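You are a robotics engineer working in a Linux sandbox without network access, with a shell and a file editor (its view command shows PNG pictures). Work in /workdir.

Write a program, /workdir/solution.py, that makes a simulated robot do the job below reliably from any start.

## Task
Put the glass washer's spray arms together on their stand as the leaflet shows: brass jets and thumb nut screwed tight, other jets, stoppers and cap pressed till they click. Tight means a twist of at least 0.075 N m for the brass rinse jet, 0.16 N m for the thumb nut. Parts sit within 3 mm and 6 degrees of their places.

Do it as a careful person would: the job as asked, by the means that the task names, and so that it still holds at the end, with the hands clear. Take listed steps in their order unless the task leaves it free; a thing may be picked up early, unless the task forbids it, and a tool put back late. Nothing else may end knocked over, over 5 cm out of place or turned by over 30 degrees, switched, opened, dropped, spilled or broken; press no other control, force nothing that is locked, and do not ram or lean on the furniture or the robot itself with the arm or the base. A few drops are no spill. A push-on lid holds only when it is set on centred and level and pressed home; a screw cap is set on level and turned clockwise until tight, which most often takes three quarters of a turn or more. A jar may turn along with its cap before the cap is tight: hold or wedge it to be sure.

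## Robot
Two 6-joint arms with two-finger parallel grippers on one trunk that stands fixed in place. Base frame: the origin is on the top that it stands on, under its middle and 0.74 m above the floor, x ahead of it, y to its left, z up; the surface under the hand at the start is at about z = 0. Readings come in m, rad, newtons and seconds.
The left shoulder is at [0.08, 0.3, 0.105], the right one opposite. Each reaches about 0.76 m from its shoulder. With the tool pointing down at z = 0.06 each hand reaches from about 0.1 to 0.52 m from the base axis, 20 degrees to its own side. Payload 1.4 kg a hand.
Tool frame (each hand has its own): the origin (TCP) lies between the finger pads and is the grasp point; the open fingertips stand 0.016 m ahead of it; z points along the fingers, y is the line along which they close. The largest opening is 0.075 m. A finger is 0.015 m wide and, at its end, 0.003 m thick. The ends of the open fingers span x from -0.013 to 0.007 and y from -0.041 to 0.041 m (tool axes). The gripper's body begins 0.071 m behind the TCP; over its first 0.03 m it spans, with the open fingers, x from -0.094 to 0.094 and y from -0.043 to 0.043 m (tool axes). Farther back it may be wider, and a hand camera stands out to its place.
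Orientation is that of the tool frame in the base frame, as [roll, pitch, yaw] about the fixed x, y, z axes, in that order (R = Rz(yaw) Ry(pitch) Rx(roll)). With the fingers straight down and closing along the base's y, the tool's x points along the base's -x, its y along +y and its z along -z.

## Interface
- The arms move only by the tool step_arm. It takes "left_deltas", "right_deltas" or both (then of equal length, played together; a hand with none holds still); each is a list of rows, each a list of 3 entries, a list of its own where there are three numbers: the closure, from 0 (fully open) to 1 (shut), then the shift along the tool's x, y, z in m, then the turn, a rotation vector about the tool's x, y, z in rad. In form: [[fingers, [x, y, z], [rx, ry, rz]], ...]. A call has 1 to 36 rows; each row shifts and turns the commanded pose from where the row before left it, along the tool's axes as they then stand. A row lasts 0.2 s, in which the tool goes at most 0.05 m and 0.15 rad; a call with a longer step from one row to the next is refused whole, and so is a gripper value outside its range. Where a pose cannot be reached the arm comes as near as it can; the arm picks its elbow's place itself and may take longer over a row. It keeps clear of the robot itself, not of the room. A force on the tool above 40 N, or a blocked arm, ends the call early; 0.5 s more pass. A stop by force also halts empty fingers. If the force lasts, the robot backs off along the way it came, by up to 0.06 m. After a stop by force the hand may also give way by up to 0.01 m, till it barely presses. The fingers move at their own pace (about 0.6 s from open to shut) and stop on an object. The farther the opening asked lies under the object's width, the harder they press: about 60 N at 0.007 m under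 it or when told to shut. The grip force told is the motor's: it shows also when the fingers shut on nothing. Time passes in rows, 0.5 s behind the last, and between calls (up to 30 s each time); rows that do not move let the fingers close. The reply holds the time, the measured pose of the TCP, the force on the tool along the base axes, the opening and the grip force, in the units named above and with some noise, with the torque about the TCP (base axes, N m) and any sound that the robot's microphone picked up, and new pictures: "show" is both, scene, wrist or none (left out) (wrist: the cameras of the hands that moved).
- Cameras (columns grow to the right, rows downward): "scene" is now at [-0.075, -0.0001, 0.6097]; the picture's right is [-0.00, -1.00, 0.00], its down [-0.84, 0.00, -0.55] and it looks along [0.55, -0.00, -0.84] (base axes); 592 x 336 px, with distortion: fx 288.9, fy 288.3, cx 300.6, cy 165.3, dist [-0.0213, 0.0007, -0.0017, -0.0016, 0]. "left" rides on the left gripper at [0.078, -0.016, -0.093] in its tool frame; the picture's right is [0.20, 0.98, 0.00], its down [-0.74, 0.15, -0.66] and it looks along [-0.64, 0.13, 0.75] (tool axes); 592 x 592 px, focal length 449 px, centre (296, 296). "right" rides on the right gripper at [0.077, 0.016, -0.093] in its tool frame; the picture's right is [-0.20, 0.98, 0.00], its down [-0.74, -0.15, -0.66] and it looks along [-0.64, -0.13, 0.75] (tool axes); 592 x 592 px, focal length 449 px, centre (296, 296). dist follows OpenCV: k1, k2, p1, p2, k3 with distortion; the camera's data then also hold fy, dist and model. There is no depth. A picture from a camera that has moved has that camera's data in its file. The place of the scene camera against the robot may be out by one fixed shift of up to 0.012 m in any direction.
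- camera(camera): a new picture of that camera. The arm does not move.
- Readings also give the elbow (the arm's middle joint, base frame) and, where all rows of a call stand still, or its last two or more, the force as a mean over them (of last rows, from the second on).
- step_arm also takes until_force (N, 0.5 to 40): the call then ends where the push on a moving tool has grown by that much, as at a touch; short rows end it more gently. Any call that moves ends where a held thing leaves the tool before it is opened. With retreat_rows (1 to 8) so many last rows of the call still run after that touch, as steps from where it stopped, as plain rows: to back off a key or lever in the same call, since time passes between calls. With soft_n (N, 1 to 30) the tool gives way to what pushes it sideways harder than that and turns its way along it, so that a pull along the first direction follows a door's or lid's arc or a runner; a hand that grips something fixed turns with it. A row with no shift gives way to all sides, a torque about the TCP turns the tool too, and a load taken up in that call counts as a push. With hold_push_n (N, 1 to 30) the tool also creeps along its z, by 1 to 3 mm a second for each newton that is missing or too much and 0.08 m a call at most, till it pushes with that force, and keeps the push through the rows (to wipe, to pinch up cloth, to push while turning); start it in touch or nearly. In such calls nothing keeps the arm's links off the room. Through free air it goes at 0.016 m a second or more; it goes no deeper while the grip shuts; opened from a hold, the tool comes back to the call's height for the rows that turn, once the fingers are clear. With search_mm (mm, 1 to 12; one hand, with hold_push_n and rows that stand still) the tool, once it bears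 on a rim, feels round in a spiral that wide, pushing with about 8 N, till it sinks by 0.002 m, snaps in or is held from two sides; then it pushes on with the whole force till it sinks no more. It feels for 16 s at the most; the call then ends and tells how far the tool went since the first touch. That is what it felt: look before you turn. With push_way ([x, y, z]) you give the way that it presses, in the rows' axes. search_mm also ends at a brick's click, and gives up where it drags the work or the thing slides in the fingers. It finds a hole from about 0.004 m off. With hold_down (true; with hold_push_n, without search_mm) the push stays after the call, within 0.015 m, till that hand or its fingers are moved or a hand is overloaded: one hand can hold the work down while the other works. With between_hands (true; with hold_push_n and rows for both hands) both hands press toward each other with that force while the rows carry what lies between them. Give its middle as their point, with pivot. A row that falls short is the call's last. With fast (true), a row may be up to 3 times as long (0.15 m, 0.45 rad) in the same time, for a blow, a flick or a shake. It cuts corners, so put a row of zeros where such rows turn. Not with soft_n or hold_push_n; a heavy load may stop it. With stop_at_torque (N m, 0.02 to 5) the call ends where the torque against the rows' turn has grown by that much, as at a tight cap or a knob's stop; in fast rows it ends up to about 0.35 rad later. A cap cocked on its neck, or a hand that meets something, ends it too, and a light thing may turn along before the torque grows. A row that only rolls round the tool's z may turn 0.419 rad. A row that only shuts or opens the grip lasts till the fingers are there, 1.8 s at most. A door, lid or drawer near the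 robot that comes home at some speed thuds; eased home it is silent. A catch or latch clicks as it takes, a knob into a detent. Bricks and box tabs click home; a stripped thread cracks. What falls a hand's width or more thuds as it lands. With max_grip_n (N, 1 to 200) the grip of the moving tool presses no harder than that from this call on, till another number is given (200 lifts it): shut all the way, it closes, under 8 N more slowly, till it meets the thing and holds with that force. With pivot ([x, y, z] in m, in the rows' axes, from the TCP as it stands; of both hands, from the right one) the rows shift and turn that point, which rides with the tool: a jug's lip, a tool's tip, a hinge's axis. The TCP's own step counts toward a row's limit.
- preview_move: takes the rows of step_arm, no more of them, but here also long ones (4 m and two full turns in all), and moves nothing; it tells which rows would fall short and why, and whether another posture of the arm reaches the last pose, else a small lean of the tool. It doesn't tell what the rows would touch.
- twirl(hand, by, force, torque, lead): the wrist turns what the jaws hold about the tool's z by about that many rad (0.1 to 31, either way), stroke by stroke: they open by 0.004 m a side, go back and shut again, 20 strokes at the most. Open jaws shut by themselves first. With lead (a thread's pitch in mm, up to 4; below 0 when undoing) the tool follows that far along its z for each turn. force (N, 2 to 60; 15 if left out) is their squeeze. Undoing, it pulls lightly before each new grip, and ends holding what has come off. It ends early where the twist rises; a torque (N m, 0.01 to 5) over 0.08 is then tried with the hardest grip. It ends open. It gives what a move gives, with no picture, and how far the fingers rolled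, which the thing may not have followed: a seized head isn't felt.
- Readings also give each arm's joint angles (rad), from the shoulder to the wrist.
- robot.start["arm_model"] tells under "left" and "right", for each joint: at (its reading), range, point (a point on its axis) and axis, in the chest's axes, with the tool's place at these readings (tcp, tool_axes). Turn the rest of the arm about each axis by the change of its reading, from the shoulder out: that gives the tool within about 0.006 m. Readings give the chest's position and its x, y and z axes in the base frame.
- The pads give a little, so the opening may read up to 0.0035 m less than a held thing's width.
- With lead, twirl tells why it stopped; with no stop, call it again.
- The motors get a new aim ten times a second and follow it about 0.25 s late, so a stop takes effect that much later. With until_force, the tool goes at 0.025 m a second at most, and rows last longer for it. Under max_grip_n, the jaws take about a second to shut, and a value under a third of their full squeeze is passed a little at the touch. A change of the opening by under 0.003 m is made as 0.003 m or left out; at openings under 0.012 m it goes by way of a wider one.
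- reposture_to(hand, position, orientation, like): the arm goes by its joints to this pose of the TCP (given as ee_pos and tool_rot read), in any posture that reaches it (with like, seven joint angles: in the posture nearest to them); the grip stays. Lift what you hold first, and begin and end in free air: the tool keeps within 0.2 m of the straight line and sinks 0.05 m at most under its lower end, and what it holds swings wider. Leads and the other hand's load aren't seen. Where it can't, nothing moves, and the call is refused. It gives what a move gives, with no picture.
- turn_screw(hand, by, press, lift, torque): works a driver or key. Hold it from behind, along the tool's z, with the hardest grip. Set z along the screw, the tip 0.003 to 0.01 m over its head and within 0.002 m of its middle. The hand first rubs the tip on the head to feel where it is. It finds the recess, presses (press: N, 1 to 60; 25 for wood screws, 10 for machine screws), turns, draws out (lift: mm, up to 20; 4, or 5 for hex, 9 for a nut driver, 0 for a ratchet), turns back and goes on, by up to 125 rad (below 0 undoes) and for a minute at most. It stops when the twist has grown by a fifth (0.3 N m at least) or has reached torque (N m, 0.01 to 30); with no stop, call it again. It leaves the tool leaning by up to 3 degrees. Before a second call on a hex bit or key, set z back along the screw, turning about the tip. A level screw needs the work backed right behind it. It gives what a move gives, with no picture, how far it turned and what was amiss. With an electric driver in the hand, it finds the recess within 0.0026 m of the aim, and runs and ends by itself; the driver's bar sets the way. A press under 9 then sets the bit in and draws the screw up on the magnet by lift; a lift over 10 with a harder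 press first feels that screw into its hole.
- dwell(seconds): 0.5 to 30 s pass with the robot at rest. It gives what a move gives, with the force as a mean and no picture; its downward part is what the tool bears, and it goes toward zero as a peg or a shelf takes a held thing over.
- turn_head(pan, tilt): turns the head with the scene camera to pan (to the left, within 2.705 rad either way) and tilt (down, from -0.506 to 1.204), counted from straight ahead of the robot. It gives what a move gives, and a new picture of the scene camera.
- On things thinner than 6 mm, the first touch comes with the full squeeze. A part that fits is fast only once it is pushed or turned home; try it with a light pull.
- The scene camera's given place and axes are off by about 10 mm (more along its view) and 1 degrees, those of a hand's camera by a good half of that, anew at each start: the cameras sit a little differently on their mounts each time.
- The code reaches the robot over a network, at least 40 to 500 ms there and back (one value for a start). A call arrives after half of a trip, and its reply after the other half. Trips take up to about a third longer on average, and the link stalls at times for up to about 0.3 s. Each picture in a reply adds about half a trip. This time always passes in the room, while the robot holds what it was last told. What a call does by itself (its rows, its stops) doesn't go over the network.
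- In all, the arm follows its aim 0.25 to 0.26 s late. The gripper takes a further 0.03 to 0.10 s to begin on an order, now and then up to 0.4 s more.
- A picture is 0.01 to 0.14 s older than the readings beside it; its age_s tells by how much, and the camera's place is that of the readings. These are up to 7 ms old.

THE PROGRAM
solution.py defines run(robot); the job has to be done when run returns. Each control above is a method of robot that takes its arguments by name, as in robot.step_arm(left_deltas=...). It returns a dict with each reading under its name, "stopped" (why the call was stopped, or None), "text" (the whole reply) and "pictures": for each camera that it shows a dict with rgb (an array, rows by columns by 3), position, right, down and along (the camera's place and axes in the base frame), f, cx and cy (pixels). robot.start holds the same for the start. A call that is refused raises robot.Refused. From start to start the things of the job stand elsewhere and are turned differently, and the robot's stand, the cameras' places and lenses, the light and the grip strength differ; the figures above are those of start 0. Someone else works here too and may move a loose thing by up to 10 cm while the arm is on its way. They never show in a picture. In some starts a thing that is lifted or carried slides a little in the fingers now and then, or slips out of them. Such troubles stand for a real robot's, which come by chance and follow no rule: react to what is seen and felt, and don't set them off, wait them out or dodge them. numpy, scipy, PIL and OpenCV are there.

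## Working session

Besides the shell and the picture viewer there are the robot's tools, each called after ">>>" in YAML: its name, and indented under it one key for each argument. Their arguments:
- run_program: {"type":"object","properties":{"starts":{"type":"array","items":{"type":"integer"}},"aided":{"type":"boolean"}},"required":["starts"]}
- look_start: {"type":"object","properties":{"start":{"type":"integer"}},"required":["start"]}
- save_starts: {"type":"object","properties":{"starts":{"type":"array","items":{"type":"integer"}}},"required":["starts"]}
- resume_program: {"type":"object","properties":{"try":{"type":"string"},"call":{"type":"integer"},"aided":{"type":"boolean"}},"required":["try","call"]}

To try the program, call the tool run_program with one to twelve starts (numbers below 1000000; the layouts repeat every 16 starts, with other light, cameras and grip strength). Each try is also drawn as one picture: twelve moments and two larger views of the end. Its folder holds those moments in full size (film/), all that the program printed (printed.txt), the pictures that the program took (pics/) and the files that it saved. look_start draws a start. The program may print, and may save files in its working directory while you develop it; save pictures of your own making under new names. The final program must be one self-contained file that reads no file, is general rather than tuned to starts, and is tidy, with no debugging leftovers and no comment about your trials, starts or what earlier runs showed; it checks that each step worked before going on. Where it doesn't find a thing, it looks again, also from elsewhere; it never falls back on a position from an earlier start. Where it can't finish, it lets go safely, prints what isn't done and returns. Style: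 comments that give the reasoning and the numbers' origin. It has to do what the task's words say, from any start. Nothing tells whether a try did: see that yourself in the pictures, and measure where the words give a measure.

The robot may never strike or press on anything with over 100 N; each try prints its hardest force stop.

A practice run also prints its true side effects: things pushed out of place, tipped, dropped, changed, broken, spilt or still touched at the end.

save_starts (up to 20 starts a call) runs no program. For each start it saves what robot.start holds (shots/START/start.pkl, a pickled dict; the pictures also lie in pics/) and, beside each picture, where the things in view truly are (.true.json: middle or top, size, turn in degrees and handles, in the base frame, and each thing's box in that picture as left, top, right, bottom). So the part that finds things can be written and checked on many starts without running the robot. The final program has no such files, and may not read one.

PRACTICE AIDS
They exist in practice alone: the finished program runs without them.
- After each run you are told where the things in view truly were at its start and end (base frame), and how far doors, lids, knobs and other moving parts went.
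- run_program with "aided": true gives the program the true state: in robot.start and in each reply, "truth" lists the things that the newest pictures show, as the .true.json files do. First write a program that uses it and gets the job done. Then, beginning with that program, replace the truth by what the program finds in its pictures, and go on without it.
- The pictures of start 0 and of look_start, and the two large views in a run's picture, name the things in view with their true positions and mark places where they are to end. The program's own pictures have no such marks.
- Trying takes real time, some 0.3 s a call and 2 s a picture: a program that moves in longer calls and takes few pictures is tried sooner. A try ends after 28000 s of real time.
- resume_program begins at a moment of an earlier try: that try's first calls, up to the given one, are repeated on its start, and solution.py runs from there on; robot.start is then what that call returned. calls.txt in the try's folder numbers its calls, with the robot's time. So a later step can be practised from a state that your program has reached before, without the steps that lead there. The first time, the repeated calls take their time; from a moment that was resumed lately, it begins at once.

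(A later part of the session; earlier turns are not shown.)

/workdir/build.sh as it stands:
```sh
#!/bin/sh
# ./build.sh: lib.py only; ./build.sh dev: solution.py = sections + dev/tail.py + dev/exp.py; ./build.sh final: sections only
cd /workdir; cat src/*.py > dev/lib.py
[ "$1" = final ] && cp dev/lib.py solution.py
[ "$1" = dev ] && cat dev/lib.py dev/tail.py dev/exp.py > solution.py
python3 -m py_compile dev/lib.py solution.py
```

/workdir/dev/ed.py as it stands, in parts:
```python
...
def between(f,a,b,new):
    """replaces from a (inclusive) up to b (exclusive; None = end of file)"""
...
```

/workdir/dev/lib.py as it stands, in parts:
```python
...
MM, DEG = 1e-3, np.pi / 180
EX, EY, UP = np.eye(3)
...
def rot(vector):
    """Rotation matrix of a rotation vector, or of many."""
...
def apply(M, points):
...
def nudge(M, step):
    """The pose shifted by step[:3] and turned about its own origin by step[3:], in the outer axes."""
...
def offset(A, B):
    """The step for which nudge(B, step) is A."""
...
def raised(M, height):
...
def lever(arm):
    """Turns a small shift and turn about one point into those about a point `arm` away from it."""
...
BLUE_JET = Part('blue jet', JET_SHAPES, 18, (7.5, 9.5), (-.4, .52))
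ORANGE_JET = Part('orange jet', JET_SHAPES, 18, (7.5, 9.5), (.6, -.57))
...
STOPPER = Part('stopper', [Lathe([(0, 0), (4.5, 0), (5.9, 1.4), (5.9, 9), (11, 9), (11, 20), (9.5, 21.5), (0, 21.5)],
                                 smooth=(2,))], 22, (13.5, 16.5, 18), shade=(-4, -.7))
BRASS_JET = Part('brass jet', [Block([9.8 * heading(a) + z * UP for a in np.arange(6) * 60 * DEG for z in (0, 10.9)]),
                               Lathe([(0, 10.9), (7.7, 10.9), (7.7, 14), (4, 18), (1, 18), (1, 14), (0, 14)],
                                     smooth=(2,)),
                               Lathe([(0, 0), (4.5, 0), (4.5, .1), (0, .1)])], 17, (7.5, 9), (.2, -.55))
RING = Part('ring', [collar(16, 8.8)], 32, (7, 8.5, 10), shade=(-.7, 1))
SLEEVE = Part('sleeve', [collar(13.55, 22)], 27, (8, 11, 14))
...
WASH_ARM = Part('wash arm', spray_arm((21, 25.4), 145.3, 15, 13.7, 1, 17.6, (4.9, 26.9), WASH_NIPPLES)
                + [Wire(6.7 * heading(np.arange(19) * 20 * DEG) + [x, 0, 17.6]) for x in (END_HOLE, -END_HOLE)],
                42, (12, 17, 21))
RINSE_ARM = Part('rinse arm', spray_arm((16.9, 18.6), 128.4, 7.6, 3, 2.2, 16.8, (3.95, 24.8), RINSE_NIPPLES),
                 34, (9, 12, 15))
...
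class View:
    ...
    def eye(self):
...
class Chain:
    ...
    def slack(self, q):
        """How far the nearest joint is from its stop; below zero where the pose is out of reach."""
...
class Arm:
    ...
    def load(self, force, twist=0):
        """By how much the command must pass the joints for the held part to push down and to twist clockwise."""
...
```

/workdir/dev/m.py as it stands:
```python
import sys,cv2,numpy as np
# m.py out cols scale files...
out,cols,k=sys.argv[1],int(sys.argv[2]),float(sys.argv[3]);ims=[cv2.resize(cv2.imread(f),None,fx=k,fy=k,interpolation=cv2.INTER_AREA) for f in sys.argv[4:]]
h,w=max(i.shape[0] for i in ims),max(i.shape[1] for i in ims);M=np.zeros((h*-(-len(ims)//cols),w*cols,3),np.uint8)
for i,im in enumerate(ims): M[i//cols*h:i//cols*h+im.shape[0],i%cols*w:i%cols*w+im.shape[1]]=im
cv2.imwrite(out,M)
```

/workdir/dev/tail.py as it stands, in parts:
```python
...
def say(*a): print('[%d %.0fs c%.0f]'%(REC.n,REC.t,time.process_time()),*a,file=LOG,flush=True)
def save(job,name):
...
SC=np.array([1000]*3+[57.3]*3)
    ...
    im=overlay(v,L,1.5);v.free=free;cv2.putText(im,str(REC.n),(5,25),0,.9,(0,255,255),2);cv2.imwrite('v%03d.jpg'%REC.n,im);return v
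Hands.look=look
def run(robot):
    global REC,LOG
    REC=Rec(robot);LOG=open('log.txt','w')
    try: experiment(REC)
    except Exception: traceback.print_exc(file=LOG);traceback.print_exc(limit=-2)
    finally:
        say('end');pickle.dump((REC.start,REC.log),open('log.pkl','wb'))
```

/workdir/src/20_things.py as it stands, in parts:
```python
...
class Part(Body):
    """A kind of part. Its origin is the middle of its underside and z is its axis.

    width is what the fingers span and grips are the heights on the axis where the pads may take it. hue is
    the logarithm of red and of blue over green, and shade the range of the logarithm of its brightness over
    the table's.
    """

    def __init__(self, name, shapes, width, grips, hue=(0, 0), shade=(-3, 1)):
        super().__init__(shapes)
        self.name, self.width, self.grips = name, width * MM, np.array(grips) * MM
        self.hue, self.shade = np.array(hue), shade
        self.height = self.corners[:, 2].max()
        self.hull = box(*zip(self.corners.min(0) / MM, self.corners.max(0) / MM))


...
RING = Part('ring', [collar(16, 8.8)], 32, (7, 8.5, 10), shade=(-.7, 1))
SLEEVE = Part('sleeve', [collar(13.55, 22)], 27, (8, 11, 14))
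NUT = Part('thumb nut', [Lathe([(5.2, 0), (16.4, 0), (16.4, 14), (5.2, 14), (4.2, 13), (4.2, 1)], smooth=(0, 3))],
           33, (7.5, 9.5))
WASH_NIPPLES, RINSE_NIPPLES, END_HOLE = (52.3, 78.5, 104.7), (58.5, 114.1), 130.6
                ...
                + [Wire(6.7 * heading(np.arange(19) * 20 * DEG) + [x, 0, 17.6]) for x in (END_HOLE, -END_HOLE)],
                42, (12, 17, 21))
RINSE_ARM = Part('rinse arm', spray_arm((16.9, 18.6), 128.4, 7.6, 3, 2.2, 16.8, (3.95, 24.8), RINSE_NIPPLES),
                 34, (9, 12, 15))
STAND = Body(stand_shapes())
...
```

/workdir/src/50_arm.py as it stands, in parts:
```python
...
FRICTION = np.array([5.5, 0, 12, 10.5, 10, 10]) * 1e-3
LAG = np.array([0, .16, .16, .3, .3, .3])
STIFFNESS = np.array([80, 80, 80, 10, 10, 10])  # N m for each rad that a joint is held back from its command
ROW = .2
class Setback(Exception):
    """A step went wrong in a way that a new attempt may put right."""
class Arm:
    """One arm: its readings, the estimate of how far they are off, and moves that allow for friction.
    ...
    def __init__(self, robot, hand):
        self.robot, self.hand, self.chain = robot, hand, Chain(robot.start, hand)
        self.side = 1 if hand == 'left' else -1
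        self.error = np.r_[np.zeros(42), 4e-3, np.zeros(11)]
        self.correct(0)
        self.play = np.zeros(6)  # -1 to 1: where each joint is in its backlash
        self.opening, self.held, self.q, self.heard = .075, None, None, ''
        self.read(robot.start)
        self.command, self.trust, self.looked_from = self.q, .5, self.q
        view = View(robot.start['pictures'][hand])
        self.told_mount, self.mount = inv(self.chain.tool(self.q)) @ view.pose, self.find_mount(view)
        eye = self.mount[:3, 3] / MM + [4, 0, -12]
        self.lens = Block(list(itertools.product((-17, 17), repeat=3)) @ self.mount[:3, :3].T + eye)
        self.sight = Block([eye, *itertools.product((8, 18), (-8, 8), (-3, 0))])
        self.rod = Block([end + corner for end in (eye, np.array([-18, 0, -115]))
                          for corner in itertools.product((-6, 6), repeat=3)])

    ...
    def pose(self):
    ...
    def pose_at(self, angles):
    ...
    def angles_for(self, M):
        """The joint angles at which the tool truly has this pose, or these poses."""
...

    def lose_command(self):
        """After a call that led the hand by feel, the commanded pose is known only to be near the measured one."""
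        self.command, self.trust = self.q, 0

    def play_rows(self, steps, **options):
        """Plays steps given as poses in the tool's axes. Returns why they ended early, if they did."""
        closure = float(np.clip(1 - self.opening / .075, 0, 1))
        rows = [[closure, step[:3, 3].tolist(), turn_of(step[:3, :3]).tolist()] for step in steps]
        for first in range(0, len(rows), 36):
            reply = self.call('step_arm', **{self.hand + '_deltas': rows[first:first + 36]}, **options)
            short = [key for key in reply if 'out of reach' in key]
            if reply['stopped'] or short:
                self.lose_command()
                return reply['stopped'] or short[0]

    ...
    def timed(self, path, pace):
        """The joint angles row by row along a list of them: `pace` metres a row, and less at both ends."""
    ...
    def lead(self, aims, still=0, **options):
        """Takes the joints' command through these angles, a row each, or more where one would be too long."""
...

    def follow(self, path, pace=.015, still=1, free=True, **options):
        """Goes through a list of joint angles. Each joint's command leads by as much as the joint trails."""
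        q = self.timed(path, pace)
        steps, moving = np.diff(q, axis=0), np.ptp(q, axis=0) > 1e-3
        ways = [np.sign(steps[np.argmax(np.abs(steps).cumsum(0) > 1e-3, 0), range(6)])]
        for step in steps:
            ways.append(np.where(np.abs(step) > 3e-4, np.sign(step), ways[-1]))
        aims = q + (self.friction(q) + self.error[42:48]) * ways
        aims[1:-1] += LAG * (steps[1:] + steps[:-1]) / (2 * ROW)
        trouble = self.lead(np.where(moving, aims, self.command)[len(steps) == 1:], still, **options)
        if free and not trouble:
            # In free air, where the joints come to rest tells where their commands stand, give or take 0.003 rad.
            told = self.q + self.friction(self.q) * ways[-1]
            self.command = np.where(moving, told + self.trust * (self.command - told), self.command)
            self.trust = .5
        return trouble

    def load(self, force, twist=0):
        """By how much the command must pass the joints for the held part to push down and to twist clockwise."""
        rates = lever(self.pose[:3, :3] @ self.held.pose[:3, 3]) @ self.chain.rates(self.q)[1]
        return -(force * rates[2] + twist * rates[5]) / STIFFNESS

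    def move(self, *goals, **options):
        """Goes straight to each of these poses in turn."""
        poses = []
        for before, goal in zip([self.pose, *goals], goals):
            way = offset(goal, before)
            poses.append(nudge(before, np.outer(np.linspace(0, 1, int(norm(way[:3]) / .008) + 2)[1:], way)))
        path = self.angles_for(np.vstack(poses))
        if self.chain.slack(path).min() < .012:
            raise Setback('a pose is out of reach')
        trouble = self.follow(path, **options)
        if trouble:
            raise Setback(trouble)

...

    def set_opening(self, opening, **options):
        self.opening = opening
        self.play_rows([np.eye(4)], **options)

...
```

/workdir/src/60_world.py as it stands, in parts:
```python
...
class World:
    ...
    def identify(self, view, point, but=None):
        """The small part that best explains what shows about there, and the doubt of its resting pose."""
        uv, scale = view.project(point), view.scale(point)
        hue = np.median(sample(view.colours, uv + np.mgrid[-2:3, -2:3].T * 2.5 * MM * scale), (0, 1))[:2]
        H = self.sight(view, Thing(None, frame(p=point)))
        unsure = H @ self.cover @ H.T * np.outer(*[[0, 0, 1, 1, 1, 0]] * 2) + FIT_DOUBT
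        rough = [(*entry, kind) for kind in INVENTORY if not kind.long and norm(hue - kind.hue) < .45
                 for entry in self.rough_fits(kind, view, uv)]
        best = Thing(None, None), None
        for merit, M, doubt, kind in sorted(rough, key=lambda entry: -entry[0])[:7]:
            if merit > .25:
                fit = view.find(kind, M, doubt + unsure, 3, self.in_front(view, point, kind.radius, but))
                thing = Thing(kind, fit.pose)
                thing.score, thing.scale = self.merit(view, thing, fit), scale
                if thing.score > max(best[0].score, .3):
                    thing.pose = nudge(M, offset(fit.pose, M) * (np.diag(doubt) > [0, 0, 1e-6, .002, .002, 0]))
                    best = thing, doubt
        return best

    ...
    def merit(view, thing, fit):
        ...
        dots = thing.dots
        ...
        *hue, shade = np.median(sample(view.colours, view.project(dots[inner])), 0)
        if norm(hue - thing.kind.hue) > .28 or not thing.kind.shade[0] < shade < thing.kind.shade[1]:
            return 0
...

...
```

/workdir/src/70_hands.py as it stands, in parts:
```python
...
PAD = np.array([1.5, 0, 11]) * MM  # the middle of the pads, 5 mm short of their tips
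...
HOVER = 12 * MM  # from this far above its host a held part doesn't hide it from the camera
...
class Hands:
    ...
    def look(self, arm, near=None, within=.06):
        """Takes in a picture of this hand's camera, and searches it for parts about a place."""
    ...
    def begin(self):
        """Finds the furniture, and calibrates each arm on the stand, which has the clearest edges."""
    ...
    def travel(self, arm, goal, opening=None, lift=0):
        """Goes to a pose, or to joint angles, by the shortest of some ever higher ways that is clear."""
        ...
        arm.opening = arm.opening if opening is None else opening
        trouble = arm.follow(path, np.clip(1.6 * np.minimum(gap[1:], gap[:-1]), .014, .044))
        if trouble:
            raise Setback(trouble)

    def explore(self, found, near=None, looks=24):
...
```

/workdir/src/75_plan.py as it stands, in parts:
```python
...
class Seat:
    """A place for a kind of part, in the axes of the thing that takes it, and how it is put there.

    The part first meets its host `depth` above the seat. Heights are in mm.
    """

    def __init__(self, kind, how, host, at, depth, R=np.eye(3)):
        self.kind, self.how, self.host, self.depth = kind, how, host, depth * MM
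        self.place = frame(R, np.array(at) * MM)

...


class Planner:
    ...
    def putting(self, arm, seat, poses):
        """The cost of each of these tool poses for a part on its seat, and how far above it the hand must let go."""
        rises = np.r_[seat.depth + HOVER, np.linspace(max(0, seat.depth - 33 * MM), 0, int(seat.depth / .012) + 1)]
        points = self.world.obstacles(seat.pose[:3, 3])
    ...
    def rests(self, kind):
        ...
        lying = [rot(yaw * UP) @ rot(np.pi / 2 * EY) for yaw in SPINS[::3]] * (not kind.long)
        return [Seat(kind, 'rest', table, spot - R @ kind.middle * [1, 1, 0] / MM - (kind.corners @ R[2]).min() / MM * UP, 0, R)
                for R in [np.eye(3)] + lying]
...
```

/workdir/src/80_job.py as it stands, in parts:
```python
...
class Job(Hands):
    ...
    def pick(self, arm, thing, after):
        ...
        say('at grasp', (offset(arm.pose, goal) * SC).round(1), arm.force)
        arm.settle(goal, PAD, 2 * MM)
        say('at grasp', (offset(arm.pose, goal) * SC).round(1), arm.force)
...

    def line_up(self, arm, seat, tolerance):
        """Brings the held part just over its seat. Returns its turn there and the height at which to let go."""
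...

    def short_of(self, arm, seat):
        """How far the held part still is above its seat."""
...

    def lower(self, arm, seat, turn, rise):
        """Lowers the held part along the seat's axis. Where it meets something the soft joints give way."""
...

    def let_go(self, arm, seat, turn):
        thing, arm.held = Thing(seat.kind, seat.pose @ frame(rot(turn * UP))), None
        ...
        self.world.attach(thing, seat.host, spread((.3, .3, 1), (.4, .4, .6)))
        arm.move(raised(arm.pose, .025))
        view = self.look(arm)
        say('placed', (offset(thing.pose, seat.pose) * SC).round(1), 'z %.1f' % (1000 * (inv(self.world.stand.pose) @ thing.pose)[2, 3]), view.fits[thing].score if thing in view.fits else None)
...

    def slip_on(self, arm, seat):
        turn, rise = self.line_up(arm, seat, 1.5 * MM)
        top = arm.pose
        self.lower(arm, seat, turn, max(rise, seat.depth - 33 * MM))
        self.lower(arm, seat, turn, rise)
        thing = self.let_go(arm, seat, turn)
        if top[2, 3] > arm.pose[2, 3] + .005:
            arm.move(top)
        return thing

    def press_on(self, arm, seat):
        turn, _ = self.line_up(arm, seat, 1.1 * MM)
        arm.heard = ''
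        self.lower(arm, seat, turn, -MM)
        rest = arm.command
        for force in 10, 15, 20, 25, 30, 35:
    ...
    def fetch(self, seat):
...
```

```bash
cd /workdir && cat > dev/g1.py <<'E'
import numpy as np,sys
np.set_printoptions(precision=1,suppress=True,linewidth=200)
D=[np.load(f+'/out.npy') for f in sys.argv[1:]];S=[d[d[:,1]==h] for d in D for h in (0,1)]
for s in S: print('bias',s[:,2:8].mean(0))
for v in range(int(D[0][:,0].max())+1):
    E=np.vstack([s[s[:,0]==v,2:8]-s[s[:,0]==v,2:8].mean(0) for s in S]);M=np.vstack([s[s[:,0]==v,8:] for s in S])
    print(v,'sd',E.std(0)*1.06,'slope',(E*M).sum(0)/(M*M).sum(0)*10,'mean',np.mean([s[s[:,0]==v,2:8].mean(0)-s[:,2:8].mean(0) for s in S],0))
E
python3 dev/g1.py runs/018_start{0,1}
```

```text
bias [ 1.4  3.5  1.   1.9  2.6 -0.3]
bias [ 4.8  0.6  5.8 -1.   2.7  4.1]
bias [ 0.5  2.5  3.1  0.1  1.2 -0.2]
bias [ 2.6  3.9 -0.8  3.   1.2  3.7]
0 sd [2.2 3.4 3.5 2.6 2.7 3. ] slope [-1.9 -1.9 -1.1 -1.2 -2.  -1.4] mean [-0.3 -0.2  0.6  0.1 -1.5 -0.8]
1 sd [3.4 6.6 6.7 4.9 5.3 3.9] slope [-2.9 -6.7 -5.9 -4.3 -5.2 -3.9] mean [ 0.1 -1.3 -1.  -0.1 -0.1 -0.8]
2 sd [2.3 2.8 3.2 2.3 2.9 2.8] slope [-1.7 -1.6 -0.5 -1.7 -2.3 -2.1] mean [ 0.1  3.4 -1.4  0.7  1.7  0.9]
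3 sd [2.4 3.9 3.8 3.1 3.3 3.1] slope [-2.1 -3.6 -2.2 -2.  -2.8 -2.1] mean [ 0.2 -0.4 -0.4  0.7 -0.   0.6]
4 sd [1.9 1.9 2.9 1.9 2.3 1.9] slope [-1.2 -0.5 -0.  -1.1 -1.5 -0.8] mean [-0.1  0.7 -0.2  0.   0.6  0.7]
5 sd [1.4 2.2 3.3 1.9 1.4 1.6] slope [-0.5  0.2 -0.1  0.8 -0.3  0.2] mean [-0.  -2.1  2.3 -1.4 -0.7 -0.7]
```

```bash
cd /workdir
cat > tmp/p.py <<'E'
import sys;sys.path.insert(0,'dev');from ed import *
f='src/50_arm.py'
sub(f,'[0, .16, .16, .3, .3, .3]','[0, .14, .14, .28, .28, .28]')
sub(f,"self.command, self.trust, self.looked_from = self.q, .5, self.q","self.command, self.bias, self.looked_from = self.q, np.zeros(6), self.q")
between(f,'    def lose_command','    def play_rows','')
sub(f,'''                self.lose_command()
''','''                self.command = self.q
''')
between(f,'    def follow(','    def load(','''    def follow(self, path, pace=.015, free=True, **options):
        """Goes through a list of joint angles. Each joint's command leads by as much as the joint trails.

        In free air the command then goes back to the joint, which would otherwise slip on at the next jolt.
        """
        q = self.timed(path, pace)
        steps = np.pad(np.diff(q, axis=0) * (np.ptp(q, axis=0) > 1e-3), ((1, 1), (0, 0)))
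        aims, way = [], np.zeros(6)
        for here, friction, before, after in zip(q, self.friction(q), steps, steps[1:]):
            way = np.where(np.abs(after) > 1e-4, np.sign(after), way)
            aim = here + self.bias + (friction + self.error[42:48]) * way + LAG * (before + after) / (2 * ROW)
            aims.append(np.where(way, aim, self.command))
        aims += [aims[-1]] * 2 + [aims[-1] - friction * way] * free
        trouble = self.lead(aims, **options)
        if free and not trouble:
            self.bias = self.bias + .2 * np.clip(q[-1] - self.angles, -.01, .01) * np.abs(way)
        return trouble

''')
between(f,'    def move(','    def set_opening','''    def way(self, start, *goals):
        """Joint angles along the straight lines from one pose to the next."""
        poses = []
        for before, goal in zip([start, *goals], goals):
            way = offset(goal, before)
            poses.append(nudge(before, np.outer(np.linspace(0, 1, int(norm(way[:3]) / .008) + 2)[1:], way)))
        path = self.angles_for(np.vstack(poses))
        if self.chain.slack(path).min() < .012:
            raise Setback('a pose is out of reach')
        return path

    def go(self, path, pace=.015, **options):
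        trouble = self.follow(path, pace, **options)
        if trouble:
            raise Setback(trouble)

    def move(self, *goals, **options):
        self.go(self.way(self.pose, *goals), **options)

    def shifted(self, point, shift, joints):
        """The joint angles at which a point of the tool is shifted so, if only these joints move."""
        rates = (lever(self.pose[:3, :3] @ point) @ self.chain.rates(self.q)[1])[:3, joints]
        angles = self.angles
        angles[joints] += np.linalg.lstsq(rates, shift, rcond=None)[0]
        return angles

    def settle(self, place, point, across, up, tries=4):
        """Brings a point of the tool to a place, within these tolerances.

        A joint stops up to 0.005 rad from its aim whenever it moves. So few of them move: the wrist, which has
        the shortest lever, and the shoulder for the height.
        """
        for left in range(tries, -1, -1):
            miss = place - apply(self.pose, point)
            if not left or norm(miss[:2]) < across and abs(miss[2]) < up:
                return
            joints = [1, 3, 4] if norm(miss[:2]) < 4 * MM else [0, 1, 2]
            change = self.shifted(point, miss, joints) - self.angles
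            change[np.abs(change) * .25 < .45 * np.where(np.arange(6) == 1, up, across)] = 0
            self.go([self.angles + change])

''')
f='src/70_hands.py'
sub(f,'''        trouble = arm.follow(path, np.clip(1.6 * np.minimum(gap[1:], gap[:-1]), .014, .044))
        if trouble:
            raise Setback(trouble)
''','''        arm.go(path, np.clip(1.6 * np.minimum(gap[1:], gap[:-1]), .014, .04))
''')
f='src/75_plan.py'
sub(f,'''    The part first meets its host `depth` above the seat. Heights are in mm.''','''    The part must find its way in `depth` above the seat, and is clear of its host from `clear` on. All in mm.''')
sub(f,'''at, depth, R=np.eye(3)):
        self.kind, self.how, self.host, self.depth = kind, how, host, depth * MM''','''at, depth, clear, R=np.eye(3)):
        self.kind, self.how, self.host, self.depth, self.clear = kind, how, host, depth * MM, clear * MM''')
sub(f,'np.r_[seat.depth + HOVER, np.linspace(max(0, seat.depth - 33 * MM), 0,','np.r_[seat.clear + HOVER, np.linspace(max(0, seat.depth - 9 * MM), 0,')
sub(f,'/ MM * UP, 0, R)','/ MM * UP, 0, 0, R)')
f='src/80_job.py'
sub(f,'arm.settle(goal, PAD, 2 * MM)','arm.settle(apply(goal, PAD), PAD, 2.2 * MM, 1.5 * MM)')
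between(f,'    def line_up(','    def short_of','''    def bring(self, arm, seat):
        """Brings the held part over its seat. Returns its turn there and the height at which to let go."""
        turns = np.array([0, np.pi]) if seat.kind.long else np.arange(48) * 7.5 * DEG
        cost, rises = self.planner.putting(arm, seat, self.aim(arm, seat, turns, 0))
        say('put cost', cost.min(), rises[cost.argmin()])
        if not np.isfinite(cost.min()):
            raise Setback('this hold will not do')
        turn = turns[cost.argmin()]
        self.travel(arm, self.aim(arm, seat, turn, seat.clear + HOVER), lift=.025)
        say('arrived', (offset(arm.pose, self.aim(arm, seat, turn, seat.clear + HOVER)) * SC).round(1))
        self.look(arm)
        return turn, rises[cost.argmin()]

    def thread_in(self, arm, seat, turn, rise):
        """Lines the held part up just over its seat and lowers it till it is that far above it, or has gone in 9 mm."""
        gap, rise = 3 * MM, max(rise, seat.depth - 9 * MM)
        heights = [seat.clear + 5 * MM] * (seat.clear > seat.depth) + [seat.depth + gap]
        for attempt in range(5):
            arm.move(*self.aim(arm, seat, np.full(len(heights), turn), np.array(heights)), pace=.008)
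            say('moved', (offset(arm.pose, self.aim(arm, seat, turn, heights[-1])) * SC).round(1))
            for _ in range(3):
                # The shoulder alone closes the gap, on a slightly slanting arc.
                point = arm.held.pose[:3, 3]
                rate = (lever(arm.pose[:3, :3] @ point) @ arm.chain.rates(arm.q)[1])[:3, 1]
                arm.settle(apply(seat.pose, seat.depth * UP) + rate / rate[2] * gap, point, .75 * MM, 1.5 * MM)
                self.look(arm)
                miss = apply(arm.pose, arm.held.pose[:3, 3]) - apply(seat.pose, seat.depth * UP)
                say('miss', (miss - rate / rate[2] * miss[2]) * 1000, miss[2] * 1000)
                if norm(miss - rate / rate[2] * miss[2]) < 1.1 * MM:
                    break
            inside = arm.angles - np.eye(6)[1] * (miss[2] + 2 * MM) / rate[2]
            arm.go([inside, *arm.way(arm.pose_at(inside), self.aim(arm, seat, turn, rise))], .005, free=False)
            say('down', (offset(arm.pose, self.aim(arm, seat, turn, rise)) * SC).round(1), arm.force)
            if self.short_of(arm, seat) < seat.depth - 4 * MM:
                return
            heights = heights[-1:]
        raise Setback(f'the {seat.kind.name} does not go in')

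''')
between(f,'    def lower(','    def let_go','')
between(f,'    def slip_on(','        rest = arm.command','''    def slip_on(self, arm, seat):
        turn, rise = self.bring(arm, seat)
        top = arm.pose
        self.thread_in(arm, seat, turn, rise)
        if self.short_of(arm, seat) > rise + 3 * MM:
            arm.move(self.aim(arm, seat, turn, rise), pace=.008, free=False)
            say('down', (offset(arm.pose, self.aim(arm, seat, turn, rise)) * SC).round(1), arm.force)
        return self.let_go(arm, seat, turn, raised(top, -5 * MM))

    def press_on(self, arm, seat):
        turn, _ = self.bring(arm, seat)
        arm.heard = ''
        self.thread_in(arm, seat, turn, 0)
''')
sub(f,'''    def let_go(self, arm, seat, turn):''','''    def let_go(self, arm, seat, turn, away=None):''')
sub(f,'''        arm.move(raised(arm.pose, .025))
''','''        arm.move(raised(arm.pose, .025) if away is None else away)
''')
sub('dev/tail.py','Hands.look=look\n','''Hands.look=look
_follow=Arm.follow;MOVES=[]
def follow(self,path,pace=.015,free=True,**k):
    q=self.timed(path,pace);b=self.bias;r=_follow(self,path,pace,free,**k)
    if free and not r: MOVES.append((REC.n,self.hand,q,self.angles,b))
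    return r
Arm.follow=follow
''')
sub('dev/tail.py',"say('end');","say('end');pickle.dump(MOVES,open('moves.pkl','wb'));")
E
python3 tmp/p.py; cat > dev/exp.py <<'E'
def experiment(robot):
    job=Job(robot);job.begin();w=job.world;S=w.stand;save(job,'begun')
    def slip(kind,z,R=np.eye(3)):
        seat=Seat(kind,'slip',S,(0,0,z),123.7-z,148-z,R);t=job.slip_on(job.fetch(seat),seat);save(job,kind.name);return t
    def press(kind,host,at):
        seat=Seat(kind,'press',host,at,9,9);t=job.press_on(job.fetch(seat),seat);save(job,kind.name);return t
    slip(RING,27.5);wash=slip(WASH_ARM,37)
    press(BLUE_JET,wash,(52.3,0,17.9));press(ORANGE_JET,wash,(-104.7,0,17.9));press(STOPPER,wash,(130.6,0,8.6))
    slip(SLEEVE,62.4);slip(RING,85);rinse=slip(RINSE_ARM,94,rot(np.pi/2*UP))
    seat=Seat(BRASS_JET,'screw',rinse,(58.5,0,16.8),8,8);arm=job.fetch(seat);job.dbg=seat,*job.bring(arm,seat);save(job,'brass')
E
./build.sh dev; python3 dev/fake.py 0 | tail -5
```

```text
  File "solution.py", line 1540, in bring
  File "solution.py", line 1535, in aim
AttributeError: 'NoneType' object has no attribute 'held'
[68 245s c54] end
Traceback (most recent call last):
  File "solution.py", line 1540, in bring
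  File "solution.py", line 1535, in aim
AttributeError: 'NoneType' object has no attribute 'held'
```

>>> run_program:
  starts: [0]

```text
start 0: the program ran to its end; ended at 289 s after 118 calls; force stops 0; side effects: none; picture: runs/019_start0/film.png
truly, at the start (base frame, m): spray arm stand middle [0.325, -0.105, 0.074], turned -90.0 degrees; bearing ring middle [0.277, 0.379, 0.013], turned -76.0 degrees; bearing ring middle [0.333, 0.191, 0.013], turned 28.0 degrees; bearing ring middle [0.369, 0.134, 0.013], turned 164.0 degrees; spacer sleeve middle [0.447, 0.262, 0.019], turned -85.0 degrees; wash arm middle [0.325, 0.335, 0.032], turned 0.0 degrees; rinse arm middle [0.268, 0.22, 0.021], turned 103.0 degrees; drive jet middle [0.314, -0.539, 0.009], turned 84.0 degrees; wash jet middle [0.423, -0.502, 0.017], turned 110.0 degrees; wash jet middle [0.459, -0.37, 0.017], turned -27.0 degrees; wash jet middle [0.253, -0.375, 0.017], turned 70.0 degrees; wash jet middle [0.267, -0.321, 0.017], turned 116.0 degrees; drive jet middle [0.272, -0.451, 0.017], turned -96.0 degrees; end stopper middle [0.364, -0.47, 0.019], turned -178.0 degrees; end stopper middle [0.428, -0.424, 0.019], turned 156.0 degrees; brass rinse jet middle [0.269, -0.41, 0.017], turned -9.0 degrees
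truly, at the end (base frame, m): spray arm stand middle [0.325, -0.105, 0.074], turned -90.0 degrees; bearing ring middle [0.277, 0.379, 0.013], turned -76.0 degrees; bearing ring middle [0.333, 0.191, 0.013], turned 28.0 degrees; spacer sleeve middle [0.447, 0.262, 0.019], turned -85.0 degrees; wash arm middle [0.325, -0.104, 0.053], turned -90.0 degrees; rinse arm middle [0.268, 0.22, 0.021], turned 103.0 degrees; drive jet middle [0.314, -0.539, 0.009], turned 84.0 degrees; wash jet middle [0.423, -0.502, 0.017], turned 110.0 degrees; wash jet middle [0.325, -0.156, 0.066], turned -42.0 degrees; wash jet middle [0.253, -0.375, 0.017], turned 70.0 degrees; wash jet middle [0.267, -0.321, 0.017], turned 116.0 degrees; drive jet middle [0.325, 0.0, 0.066], turned 91.0 degrees; end stopper middle [0.364, -0.47, 0.019], turned -178.0 degrees; end stopper middle [0.325, -0.234, 0.059], turned 11.0 degrees; brass rinse jet middle [0.269, -0.41, 0.017], turned -9.0 degrees; brass rinse jet middle [0.303, -0.341, 0.017], turned -180.0 degrees
Traceback (most recent call last):
  File "solution.py", line 1613, in fetch
    thing, arm, after, goal = self.planner.choose(self.world.loose(seat.kind), seat)
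                              ~~~~~~~~~~~~~~~~~~~^^^^^^^^^^^^^^^^^^^^^^^^^^^^^^^^^^^
  File "solution.py", line 1461, in choose
    least = (take[:, None] + np.array(after)).min()
             ~~~~~~~~~~~~~~^~~~~~~~~~~~~~~~~
ValueError: operands could not be broadcast together with shapes (0,1) (1,2,108,24)
```

```bash
cd /workdir && grep -v "look\|put cost" runs/019_start0/log.txt | cut -c1-130
```

```text
[16 52s c19] plan ring(365,136,12 t0 s0.00) right slip
[17 64s c19] arrived [ 3.7  2.  -2.5 -0.   0.4 -1.8]
[19 68s c21] at grasp [ 1.3 -0.6 -1.6  0.2  0.2  0.3] [2.8 1.2 0.1]
[20 70s c21] at grasp [ 1.  -0.  -1.1  0.3  0.4  0.2] [4.1 3.2 1.2]
[21 72s c21] width 0.03 60.0
[22 76s c21] arrived [-2.8  3.7 -0.1  0.2 -1.5  1.1]
[24 80s c22] moved [-2.1  3.3  0.2 -0.1 -0.1  0.7]
[28 85s c22] miss [ 0.87 -0.13  0.  ] 2.8526680665963005
[29 88s c22] down [-1.1  0.  -0.8  0.2  0.2  0.5] [-0.6  0.9  1.7]
[30 92s c22] down [-1.8 -0.7  2.9  0.1  0.1 -0. ] [-0.5 -2.1  4.8]
[33 97s c23] placed [  0.3   0.2  -0.1  -0.1  -0.  -97.5] z 27.4 0.6331122851682547
[33 97s c24] plan wash arm(324,340,28 t0 s0.55) left slip
[35 108s c25] arrived [ 1.1 -0.3 -0.4  0.4 -0.5 -0.6]
[37 112s c26] at grasp [ 1.6  0.6  1.2  0.1 -0.3  0.3] [ 0.4 -0.3  0.1]
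[37 112s c26] at grasp [ 1.6  0.6  1.2  0.1 -0.3  0.3] [ 0.4 -0.3  0.1]
[38 114s c26] width 0.041 59.7
[39 120s c27] arrived [-0.7  2.1 -5.2  1.2  0.6 -0.2]
[41 123s c27] moved [ 1.1  0.8 -8.3  0.9  0.3  0.4]
[46 131s c28] miss [-1.98  0.31  0.  ] -0.4845539994738357
[51 139s c29] miss [-0.81 -0.4   0.  ] 5.047807196217474
[52 142s c29] down [ 0.5  0.9 -4.3  0.4  0.1 -0. ] [ 4.  -4.8  1.2]
[53 146s c29] down [-1.  -0.8 -2.4  0.1  0.1 -0.1] [ 2.5 -2.7 -0.5]
[56 150s c29] placed [ -0.2  -0.    0.6  -0.2   0.2 179.8] z 37.6 0.659187924065582
[56 150s c31] plan blue jet(442,-368,16 t0 s0.00) right press
[58 161s c32] arrived [ 4.4 -0.1 -2.6  0.4 -0.4 -1.2]
[60 165s c33] at grasp [ 0.3 -0.3  0.9  0.  -0.1  0.5] [-2.6  0.7 -0.4]
[60 165s c33] at grasp [ 0.3 -0.3  0.9  0.  -0.1  0.5] [-2.6  0.7 -0.4]
[61 166s c33] width 0.0163 60.1
[62 171s c33] arrived [ 3.2 -0.9 -2.9  0.3 -0.5 -0.6]
[64 174s c34] moved [-0.9  0.   0.4  0.1  0.   0.5]
[67 177s c35] miss [ 0.71 -1.45  0.  ] 3.398309767346272
[69 180s c36] miss [ 0.29 -0.02  0.  ] 4.119294752864391
[70 183s c36] down [ 0.1 -0.7  3.4  0.2 -0.6 -0.3] [ 2.3  0.4 -0.2]
[71 185s c36] pressed 10 1.1568916921670842 [-0.5 -0.7  1.9] 
[72 187s c36] pressed 15 1.0512090332568078 [-0.4  0.2  1.7] 
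[73 189s c36]   >> heard snap
[73 189s c36] pressed 20 -0.17234480694754487 [-0.9 -1.4  0.7] snap
[76 192s c36] placed [ 0.1 -0.1  0.4 -0.2  0.1 75. ] z 56.4 0.7581964226216437
[76 192s c37] plan orange jet(256,-446,16 t0 s0.00) right press
[77 198s c38] arrived [ 3.  -0.7 -3.2 -0.8 -0.3  0.7]
[79 202s c39] at grasp [ 1.1  0.2  2.4 -0.3 -0.6  0.3] [ 0.   0.6 -0.8]
[80 204s c39] at grasp [ 0.2 -0.5  1.1 -0.4 -0.1  0.3] [ 0.1 -0.1  0.2]
[81 205s c39] width 0.0167 60.0
[82 214s c39] arrived [ 1.1 -0.4 -0.1  0.8 -0.2 -0. ]
[84 217s c40] moved [ 0.8 -0.8 -0.1  0.   0.1 -0.3]
[86 218s c41] miss [-0.46 -0.84  0.  ] 3.0396362094205487
[87 222s c41] down [ 0.7 -0.8  3.1  0.  -0.3 -0.5] [1.9 3.2 1.5]
[88 224s c41] pressed 10 2.9120631731344058 [1.8 2.1 1.7] 
[89 225s c41] pressed 15 2.806533603212199 [0.6 1.4 1.1] 
[90 227s c41]   >> heard snap
[90 227s c41] pressed 20 1.606173986693625 [-0.1  1.   1.2] snap
[93 231s c41] placed [  0.1  -0.1   0.2   0.1   0.1 -82.5] z 56.3 0.8340722829052266
[93 231s c43] plan stopper(389,-369,18 t0 s0.71) right press
[94 238s c44] arrived [ 5.3  2.8 -0.6 -0.3 -0.6  0.6]
[96 242s c44] at grasp [-0.   0.6  1.8  0.2 -0.2  0.1] [-1.2  0.1  0.1]
[97 244s c44] at grasp [-0.4  0.4 -0.   0.2  0.1  0. ] [0.3 0.  0.4]
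[98 245s c44] width 0.0205 59.4
[99 252s c45] arrived [ 3.   0.5 -0.3  0.2 -0.5 -1. ]
[101 256s c46] moved [-0.  -1.6  1.8 -0.1  0.3 -0.3]
[106 262s c47] miss [-0.21 -0.35  0.  ] 2.9007073911366184
[107 266s c47] down [ 0.3 -0.6  1.9  0.2 -0.3 -0.2] [ 2.8 -1.2  2.3]
[108 268s c47] pressed 10 0.9061991851750384 [ 0.7 -0.9  3.2] 
[109 270s c47] pressed 15 1.2064340915580174 [1.3 0.6 2.9] 
[110 272s c47] pressed 20 0.720529354755365 [ 0.6 -1.2  2.1] 
[111 273s c47] pressed 25 0.6265211710243974 [ 1.7 -1.   2.4] 
[112 275s c47]   >> heard snap
[112 275s c47] pressed 30 0.15773373531323756 [-0.4 -0.4  1.6] snap
[115 278s c47] placed [-0.1 -0.  -0.2  0.  -0.   7.5] z 46.7 0.5970279305964546
[115 278s c49] plan sleeve(444,262,18 t0 s0.00) left slip
[117 289s c50] arrived [ 5.2 -0.4  0.1 -0.3 -1.3  0.2]
[118 289s c52] setback no sleeve lies there
Traceback (most recent call last):
  File "solution.py", line 1674, in run
    try: experiment(REC)
         ~~~~~~~~~~^^^^^
  File "solution.py", line 1686, in experiment
    slip(SLEEVE,62.4);slip(RING,85);rinse=slip(RINSE_ARM,94,rot(np.pi/2*UP))
    ~~~~^^^^^^^^^^^^^
  File "solution.py", line 1681, in slip
    seat=Seat(kind,'slip',S,(0,0,z),123.7-z,148-z,R);t=job.slip_on(job.fetch(seat),seat);save(job,kind.name);return t
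                                                                   ~~~~~~~~~^^^^^^
  File "solution.py", line 1613, in fetch
    thing, arm, after, goal = self.planner.choose(self.world.loose(seat.kind), seat)
                              ~~~~~~~~~~~~~~~~~~~^^^^^^^^^^^^^^^^^^^^^^^^^^^^^^^^^^^
  File "solution.py", line 1461, in choose
    least = (take[:, None] + np.array(after)).min()
             ~~~~~~~~~~~~~~^~~~~~~~~~~~~~~~~
ValueError: operands could not be broadcast together with shapes (0,1) (1,2,108,24) 
[118 289s c54] end
```

```bash
cd /workdir && cat > dev/g2.py <<'E'
import pickle,sys,numpy as np
np.set_printoptions(precision=1,suppress=True,linewidth=200)
M=[m for f in sys.argv[1:] for m in pickle.load(open(f+'/moves.pkl','rb'))]
for j in range(6):
    R=[]
    for n,h,q,a,b in M:
        d=np.diff(q[:,j]);k=np.flatnonzero(abs(d)>1e-4)
        if np.ptp(q[:,j])>1e-3 and len(k): s=np.sign(d[k[-1]]);R.append((abs(q[-1,j]-q[max(0,len(q)-4),j])*1000,(a[j]-q[-1,j])*s*1000,(a[j]-q[-1,j])*1000))
    R=np.array(R);print(j,'bias %.1f'%np.median(R[:,2]),*['| %d-%d n%d over %.1f sd %.1f'%(lo,hi,m.sum(),np.median(R[m,1]),R[m,1].std()) for lo,hi in((0,5),(5,15),(15,50),(50,999)) for m in [(R[:,0]>=lo)&(R[:,0]<hi)] if m.any()])
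for h in 'left','right': print(h,[m[4]*1000 for m in M if m[1]==h][-1])
E
python3 dev/g2.py runs/019_start0; cd runs/019_start0; grep "look" log.txt | sed -n '7,40p' | cut -c1-200 | sed 's/look //;s/JET_B:[0-9.]*//;s/STAND:[0-9.]*//'; python3 ../../dev/m.py /workdir/tmp/m1.png 3 0.7 v118.jpg v046.jpg v115.jpg
```

```text
0 bias 0.0 | 0-5 n10 over -0.1 sd 4.4 | 5-15 n4 over -2.9 sd 2.0 | 15-50 n3 over -2.2 sd 1.6 | 50-999 n18 over -1.9 sd 6.5
1 bias 1.3 | 0-5 n9 over 1.8 sd 4.7 | 5-15 n15 over -1.6 sd 5.0 | 15-50 n12 over 1.7 sd 8.7 | 50-999 n12 over 8.3 sd 6.1
2 bias -1.2 | 5-15 n2 over 3.2 sd 5.9 | 15-50 n9 over -1.4 sd 9.4 | 50-999 n27 over 5.4 sd 7.9
3 bias 1.2 | 0-5 n16 over -2.5 sd 4.0 | 5-15 n10 over 0.2 sd 4.7 | 15-50 n10 over 4.9 sd 9.7 | 50-999 n20 over 12.0 sd 8.5
4 bias 0.1 | 0-5 n33 over 0.4 sd 4.2 | 5-15 n13 over 2.1 sd 3.2 | 15-50 n8 over -0.3 sd 4.7
5 bias 0.2 | 0-5 n12 over 2.9 sd 3.0 | 5-15 n3 over 8.8 sd 4.3 | 15-50 n5 over 3.4 sd 3.6 | 50-999 n15 over 17.2 sd 10.1
left [-0.9 -4.6 -3.7 -4.8 -4.2 -1.9]
right [-2.4 -3.2  1.7 -0.4  0.1  0.1]
[18 64s c21] r d=[ 2.4 -3.8 -1.2 -0.5 -0.1 -0.6] ARM_B:0.65
[23 76s c22] r d=[-1.7  1.7  0.5  0.2 -0.2 -0.3]   HELD 0.58 p[-0.5 -0.  20.1] ax[ 0.41  0.03 -0.91]
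[28 85s c22] r d=[ 0.1  0.5  0.2  0.1  0.  -0. ]   HELD 0.67 p[-0.3 -0.1 19.9] ax[ 0.43  0.04 -0.9 ]
[33 97s c23] r d=[-0.4 -0.1  0.  -0.  -0.1 -0. ]  
[36 108s c26] l d=[ 4.3  2.2  5.  -0.2 -0.5 -0.1] wash :0.72 ARM_B:0.78 rinse:0.63
[40 120s c27] l d=[ 0.5  0.4 -1.2  0.  -0.3  0.2]   HELD 0.62 p[12.4  0.  26.4] ax[-0.51  0.   -0.86]
[46 131s c28] l d=[-0.3 -0.  -0.4 -0.   0.1  0. ]   HELD 0.63 p[12.4  0.  26.4] ax[-0.51 -0.   -0.86]
[51 139s c29] l d=[-0.1  0.1  0.   0.  -0.   0. ]   HELD 0.61 p[12.4  0.  26.4] ax[-0.51 -0.   -0.86]
[56 150s c29] l d=[ 0.8 -0.1  0.1  0.   0.   0.1]  wash :0.66 
[59 161s c33] r d=[-1.9  2.5 -0.7  0.2  0.1 -0. ]  +stopper(391,-372,18 t0 s0.71)
[63 171s c34] r d=[-0.6  1.2 -0.5 -0.   0.1  0. ]  wash :0.69  HELD 0.66 p[ 3.8 -0.1 21.6] ax[ 0.01 -0.01 -1.  ]
[67 177s c35] r d=[ 0.3 -1.2  0.1 -0.1  0.  -0.1]  wash :0.62  HELD 0.65 p[ 3.9 -0.1 21.5] ax[ 0.   -0.01 -1.  ]
[69 180s c35] r d=[-0.2 -0.  -0.3 -0.   0.   0. ]  wash :0.57  HELD 0.66 p[ 3.9 -0.1 21.5] ax[ 0. -0. -1.]
[76 192s c36] r d=[-0.2  0.1  0.   0.   0.  -0. ]  wash :0.60 
[78 198s c39] r d=[-1.4  3.6 -0.8  0.6 -0.  -0.1] 
[83 214s c40] r d=[ 0.2  2.2  0.5  0.3 -0.   0.2]  wash :0.27 ARM_B:0.60 rinse:0.45 HELD 0.78 p[ 3.8 -0.1 20.9] ax[-0.01 -0.   -1.  ]
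[86 218s c41] r d=[ 0.6 -0.4 -0.1 -0.1  0.  -0.1]  wash :0.33 ARM_B:0.51 rinse:0.42 HELD 0.84 p[ 4.  -0.2 20.7] ax[-0.01  0.   -1.  ]
[93 231s c41] r d=[ 0.   0.   0.2 -0.  -0.1 -0. ] wash :0.47  ARM_B:0.61 rinse:0.40
[95 238s c44] r d=[ 0.8  1.2 -0.1  0.   0.  -0.1] 
[100 252s c46] r d=[ 0.4 -0.  -0.1  0.  -0.1  0.2]  wash :0.55  HELD 0.62 p[ 1.9 -0.1 28.7] ax[-0.01 -0.01 -1.  ]
[106 262s c47] r d=[ 0.5  0.3  0.1  0.  -0.   0. ]  wash :0.51  HELD 0.62 p[ 1.9 -0.1 28.8] ax[-0.01 -0.01 -1.  ]
[115 278s c47] r d=[-0.3  0.1 -0.2  0.   0.1 -0. ] wash :0.54  
[118 289s c52] l d=[-0.3  0.8  0.4 -0.1 -0.   0. ] ARM_B:0.75 -sleeve(443,262,18 t0 s0.00)
```

View /workdir/tmp/m1.png

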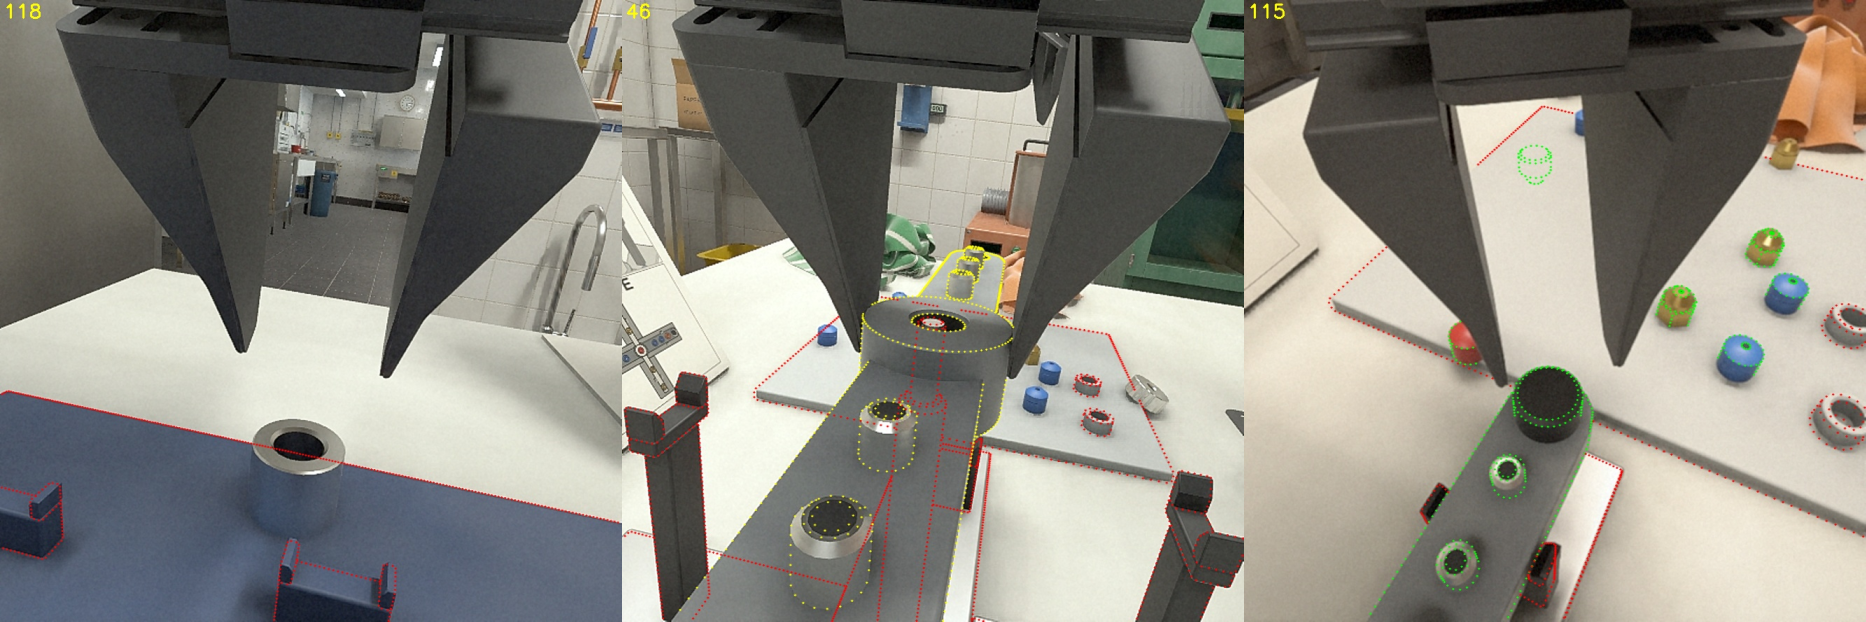

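```bash
cd /workdir && cat > tmp/p.py <<'E'
import sys;sys.path.insert(0,'dev');from ed import *
f='src/20_things.py'
sub(f,'''    the table's.
    """

    def __init__(self, name, shapes, width, grips, hue=(0, 0), shade=(-3, 1)):''','''    the table's. A shiny part takes on the hue of what it stands on. weight is in newtons, from the arm's sag.
    """

    def __init__(self, name, shapes, width, grips, hue=(0, 0), shade=(-3, 1), shiny=False, weight=0):''')
sub(f,"self.hue, self.shade = np.array(hue), shade","self.hue, self.hue_range, self.shade, self.weight = np.array(hue), .65 if shiny else .28, shade, weight")
sub(f,"27, (8, 11, 14))","27, (8, 11, 14), shiny=True, weight=.5)")
sub(f,"33, (7.5, 9.5))","33, (7.5, 9.5), shiny=True, weight=.5)")
sub(f,"42, (12, 17, 21))","42, (12, 17, 21), weight=1.4)")
sub(f,"34, (9, 12, 15))","34, (9, 12, 15), weight=1.2)")
f='src/60_world.py'
sub(f,"norm(hue - kind.hue) < .45","norm(hue - kind.hue) < kind.hue_range + .17")
sub(f,"norm(hue - thing.kind.hue) > .28","norm(hue - thing.kind.hue) > thing.kind.hue_range")
f='src/50_arm.py'
sub(f,'[0, .14, .14, .28, .28, .28]','[0, .08, .08, .22, .22, .2]')
sub(f,'''        aims, way = [], np.zeros(6)
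''','''        aims, way = [], np.zeros(6)
        bias = self.bias + (self.load(-self.held.kind.weight) if self.held else 0)
''')
sub(f,"aim = here + self.bias + (","aim = here + bias + (")
E
python3 tmp/p.py; cat > dev/exp.py <<'E'
def experiment(robot):
    job=load('/workdir/runs/019_start0/ck_115_stopper.pkl');w=job.world;S=w.stand
    def slip(kind,z,R=np.eye(3)):
        seat=Seat(kind,'slip',S,(0,0,z),123.7-z,148-z,R);t=job.slip_on(job.fetch(seat),seat);save(job,kind.name);return t
    slip(SLEEVE,62.4);slip(RING,85);rinse=slip(RINSE_ARM,94,rot(np.pi/2*UP))
    seat=Seat(BRASS_JET,'screw',rinse,(58.5,0,16.8),8,8);arm=job.fetch(seat);job.dbg=seat,*job.bring(arm,seat);save(job,'brass')
E
./build.sh dev
```

```text
(no output)
```

>>> resume_program:
  try: "019_start0"
  call: 115

```text
start 0: the program ran to its end; ended at 423 s after 57 calls; force stops 0; side effects: wa nozzle0 is still touched; picture: runs/020_start0/film.png
truly, at the start (base frame, m): spray arm stand middle [0.325, -0.105, 0.074], turned -90.0 degrees; bearing ring middle [0.277, 0.379, 0.013], turned -76.0 degrees; bearing ring middle [0.333, 0.191, 0.013], turned 28.0 degrees; bearing ring middle [0.369, 0.134, 0.013], turned 164.0 degrees; spacer sleeve middle [0.447, 0.262, 0.019], turned -85.0 degrees; wash arm middle [0.325, 0.335, 0.032], turned 0.0 degrees; rinse arm middle [0.268, 0.22, 0.021], turned 103.0 degrees; drive jet middle [0.314, -0.539, 0.009], turned 84.0 degrees; wash jet middle [0.423, -0.502, 0.017], turned 110.0 degrees; wash jet middle [0.459, -0.37, 0.017], turned -27.0 degrees; wash jet middle [0.253, -0.375, 0.017], turned 70.0 degrees; wash jet middle [0.267, -0.321, 0.017], turned 116.0 degrees; drive jet middle [0.272, -0.451, 0.017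], turned -96.0 degrees; end stopper middle [0.364, -0.47, 0.019], turned -178.0 degrees; end stopper middle [0.428, -0.424, 0.019], turned 156.0 degrees; brass rinse jet middle [0.269, -0.41, 0.017], turned -9.0 degrees
truly, at the end (base frame, m): spray arm stand middle [0.325, -0.105, 0.074], turned -90.0 degrees; bearing ring middle [0.277, 0.379, 0.013], turned -76.0 degrees; bearing ring middle [0.325, -0.105, 0.092], turned -26.0 degrees; spacer sleeve middle [0.325, -0.105, 0.076], turned -116.0 degrees; wash arm middle [0.325, -0.104, 0.053], turned -90.0 degrees; rinse arm middle [0.325, -0.105, 0.109], turned 90.0 degrees; drive jet middle [0.314, -0.539, 0.009], turned 84.0 degrees; wash jet middle [0.423, -0.502, 0.017], turned 110.0 degrees; wash jet middle [0.325, -0.156, 0.066], turned -42.0 degrees; wash jet middle [0.253, -0.375, 0.017], turned 70.0 degrees; wash jet middle [0.267, -0.321, 0.017], turned 116.0 degrees; drive jet middle [0.325, 0.0, 0.066], turned 91.0 degrees; end stopper middle [0.364, -0.47, 0.019], turned -178.0 degrees; end stopper middle [0.325, -0.234, 0.059], turned 11.0 degrees; brass rinse jet middle [0.385, -0.103, 0.143], turned 112.0 degrees; brass rinse jet middle [0.303, -0.341, 0.017], turned -180.0 degrees
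```

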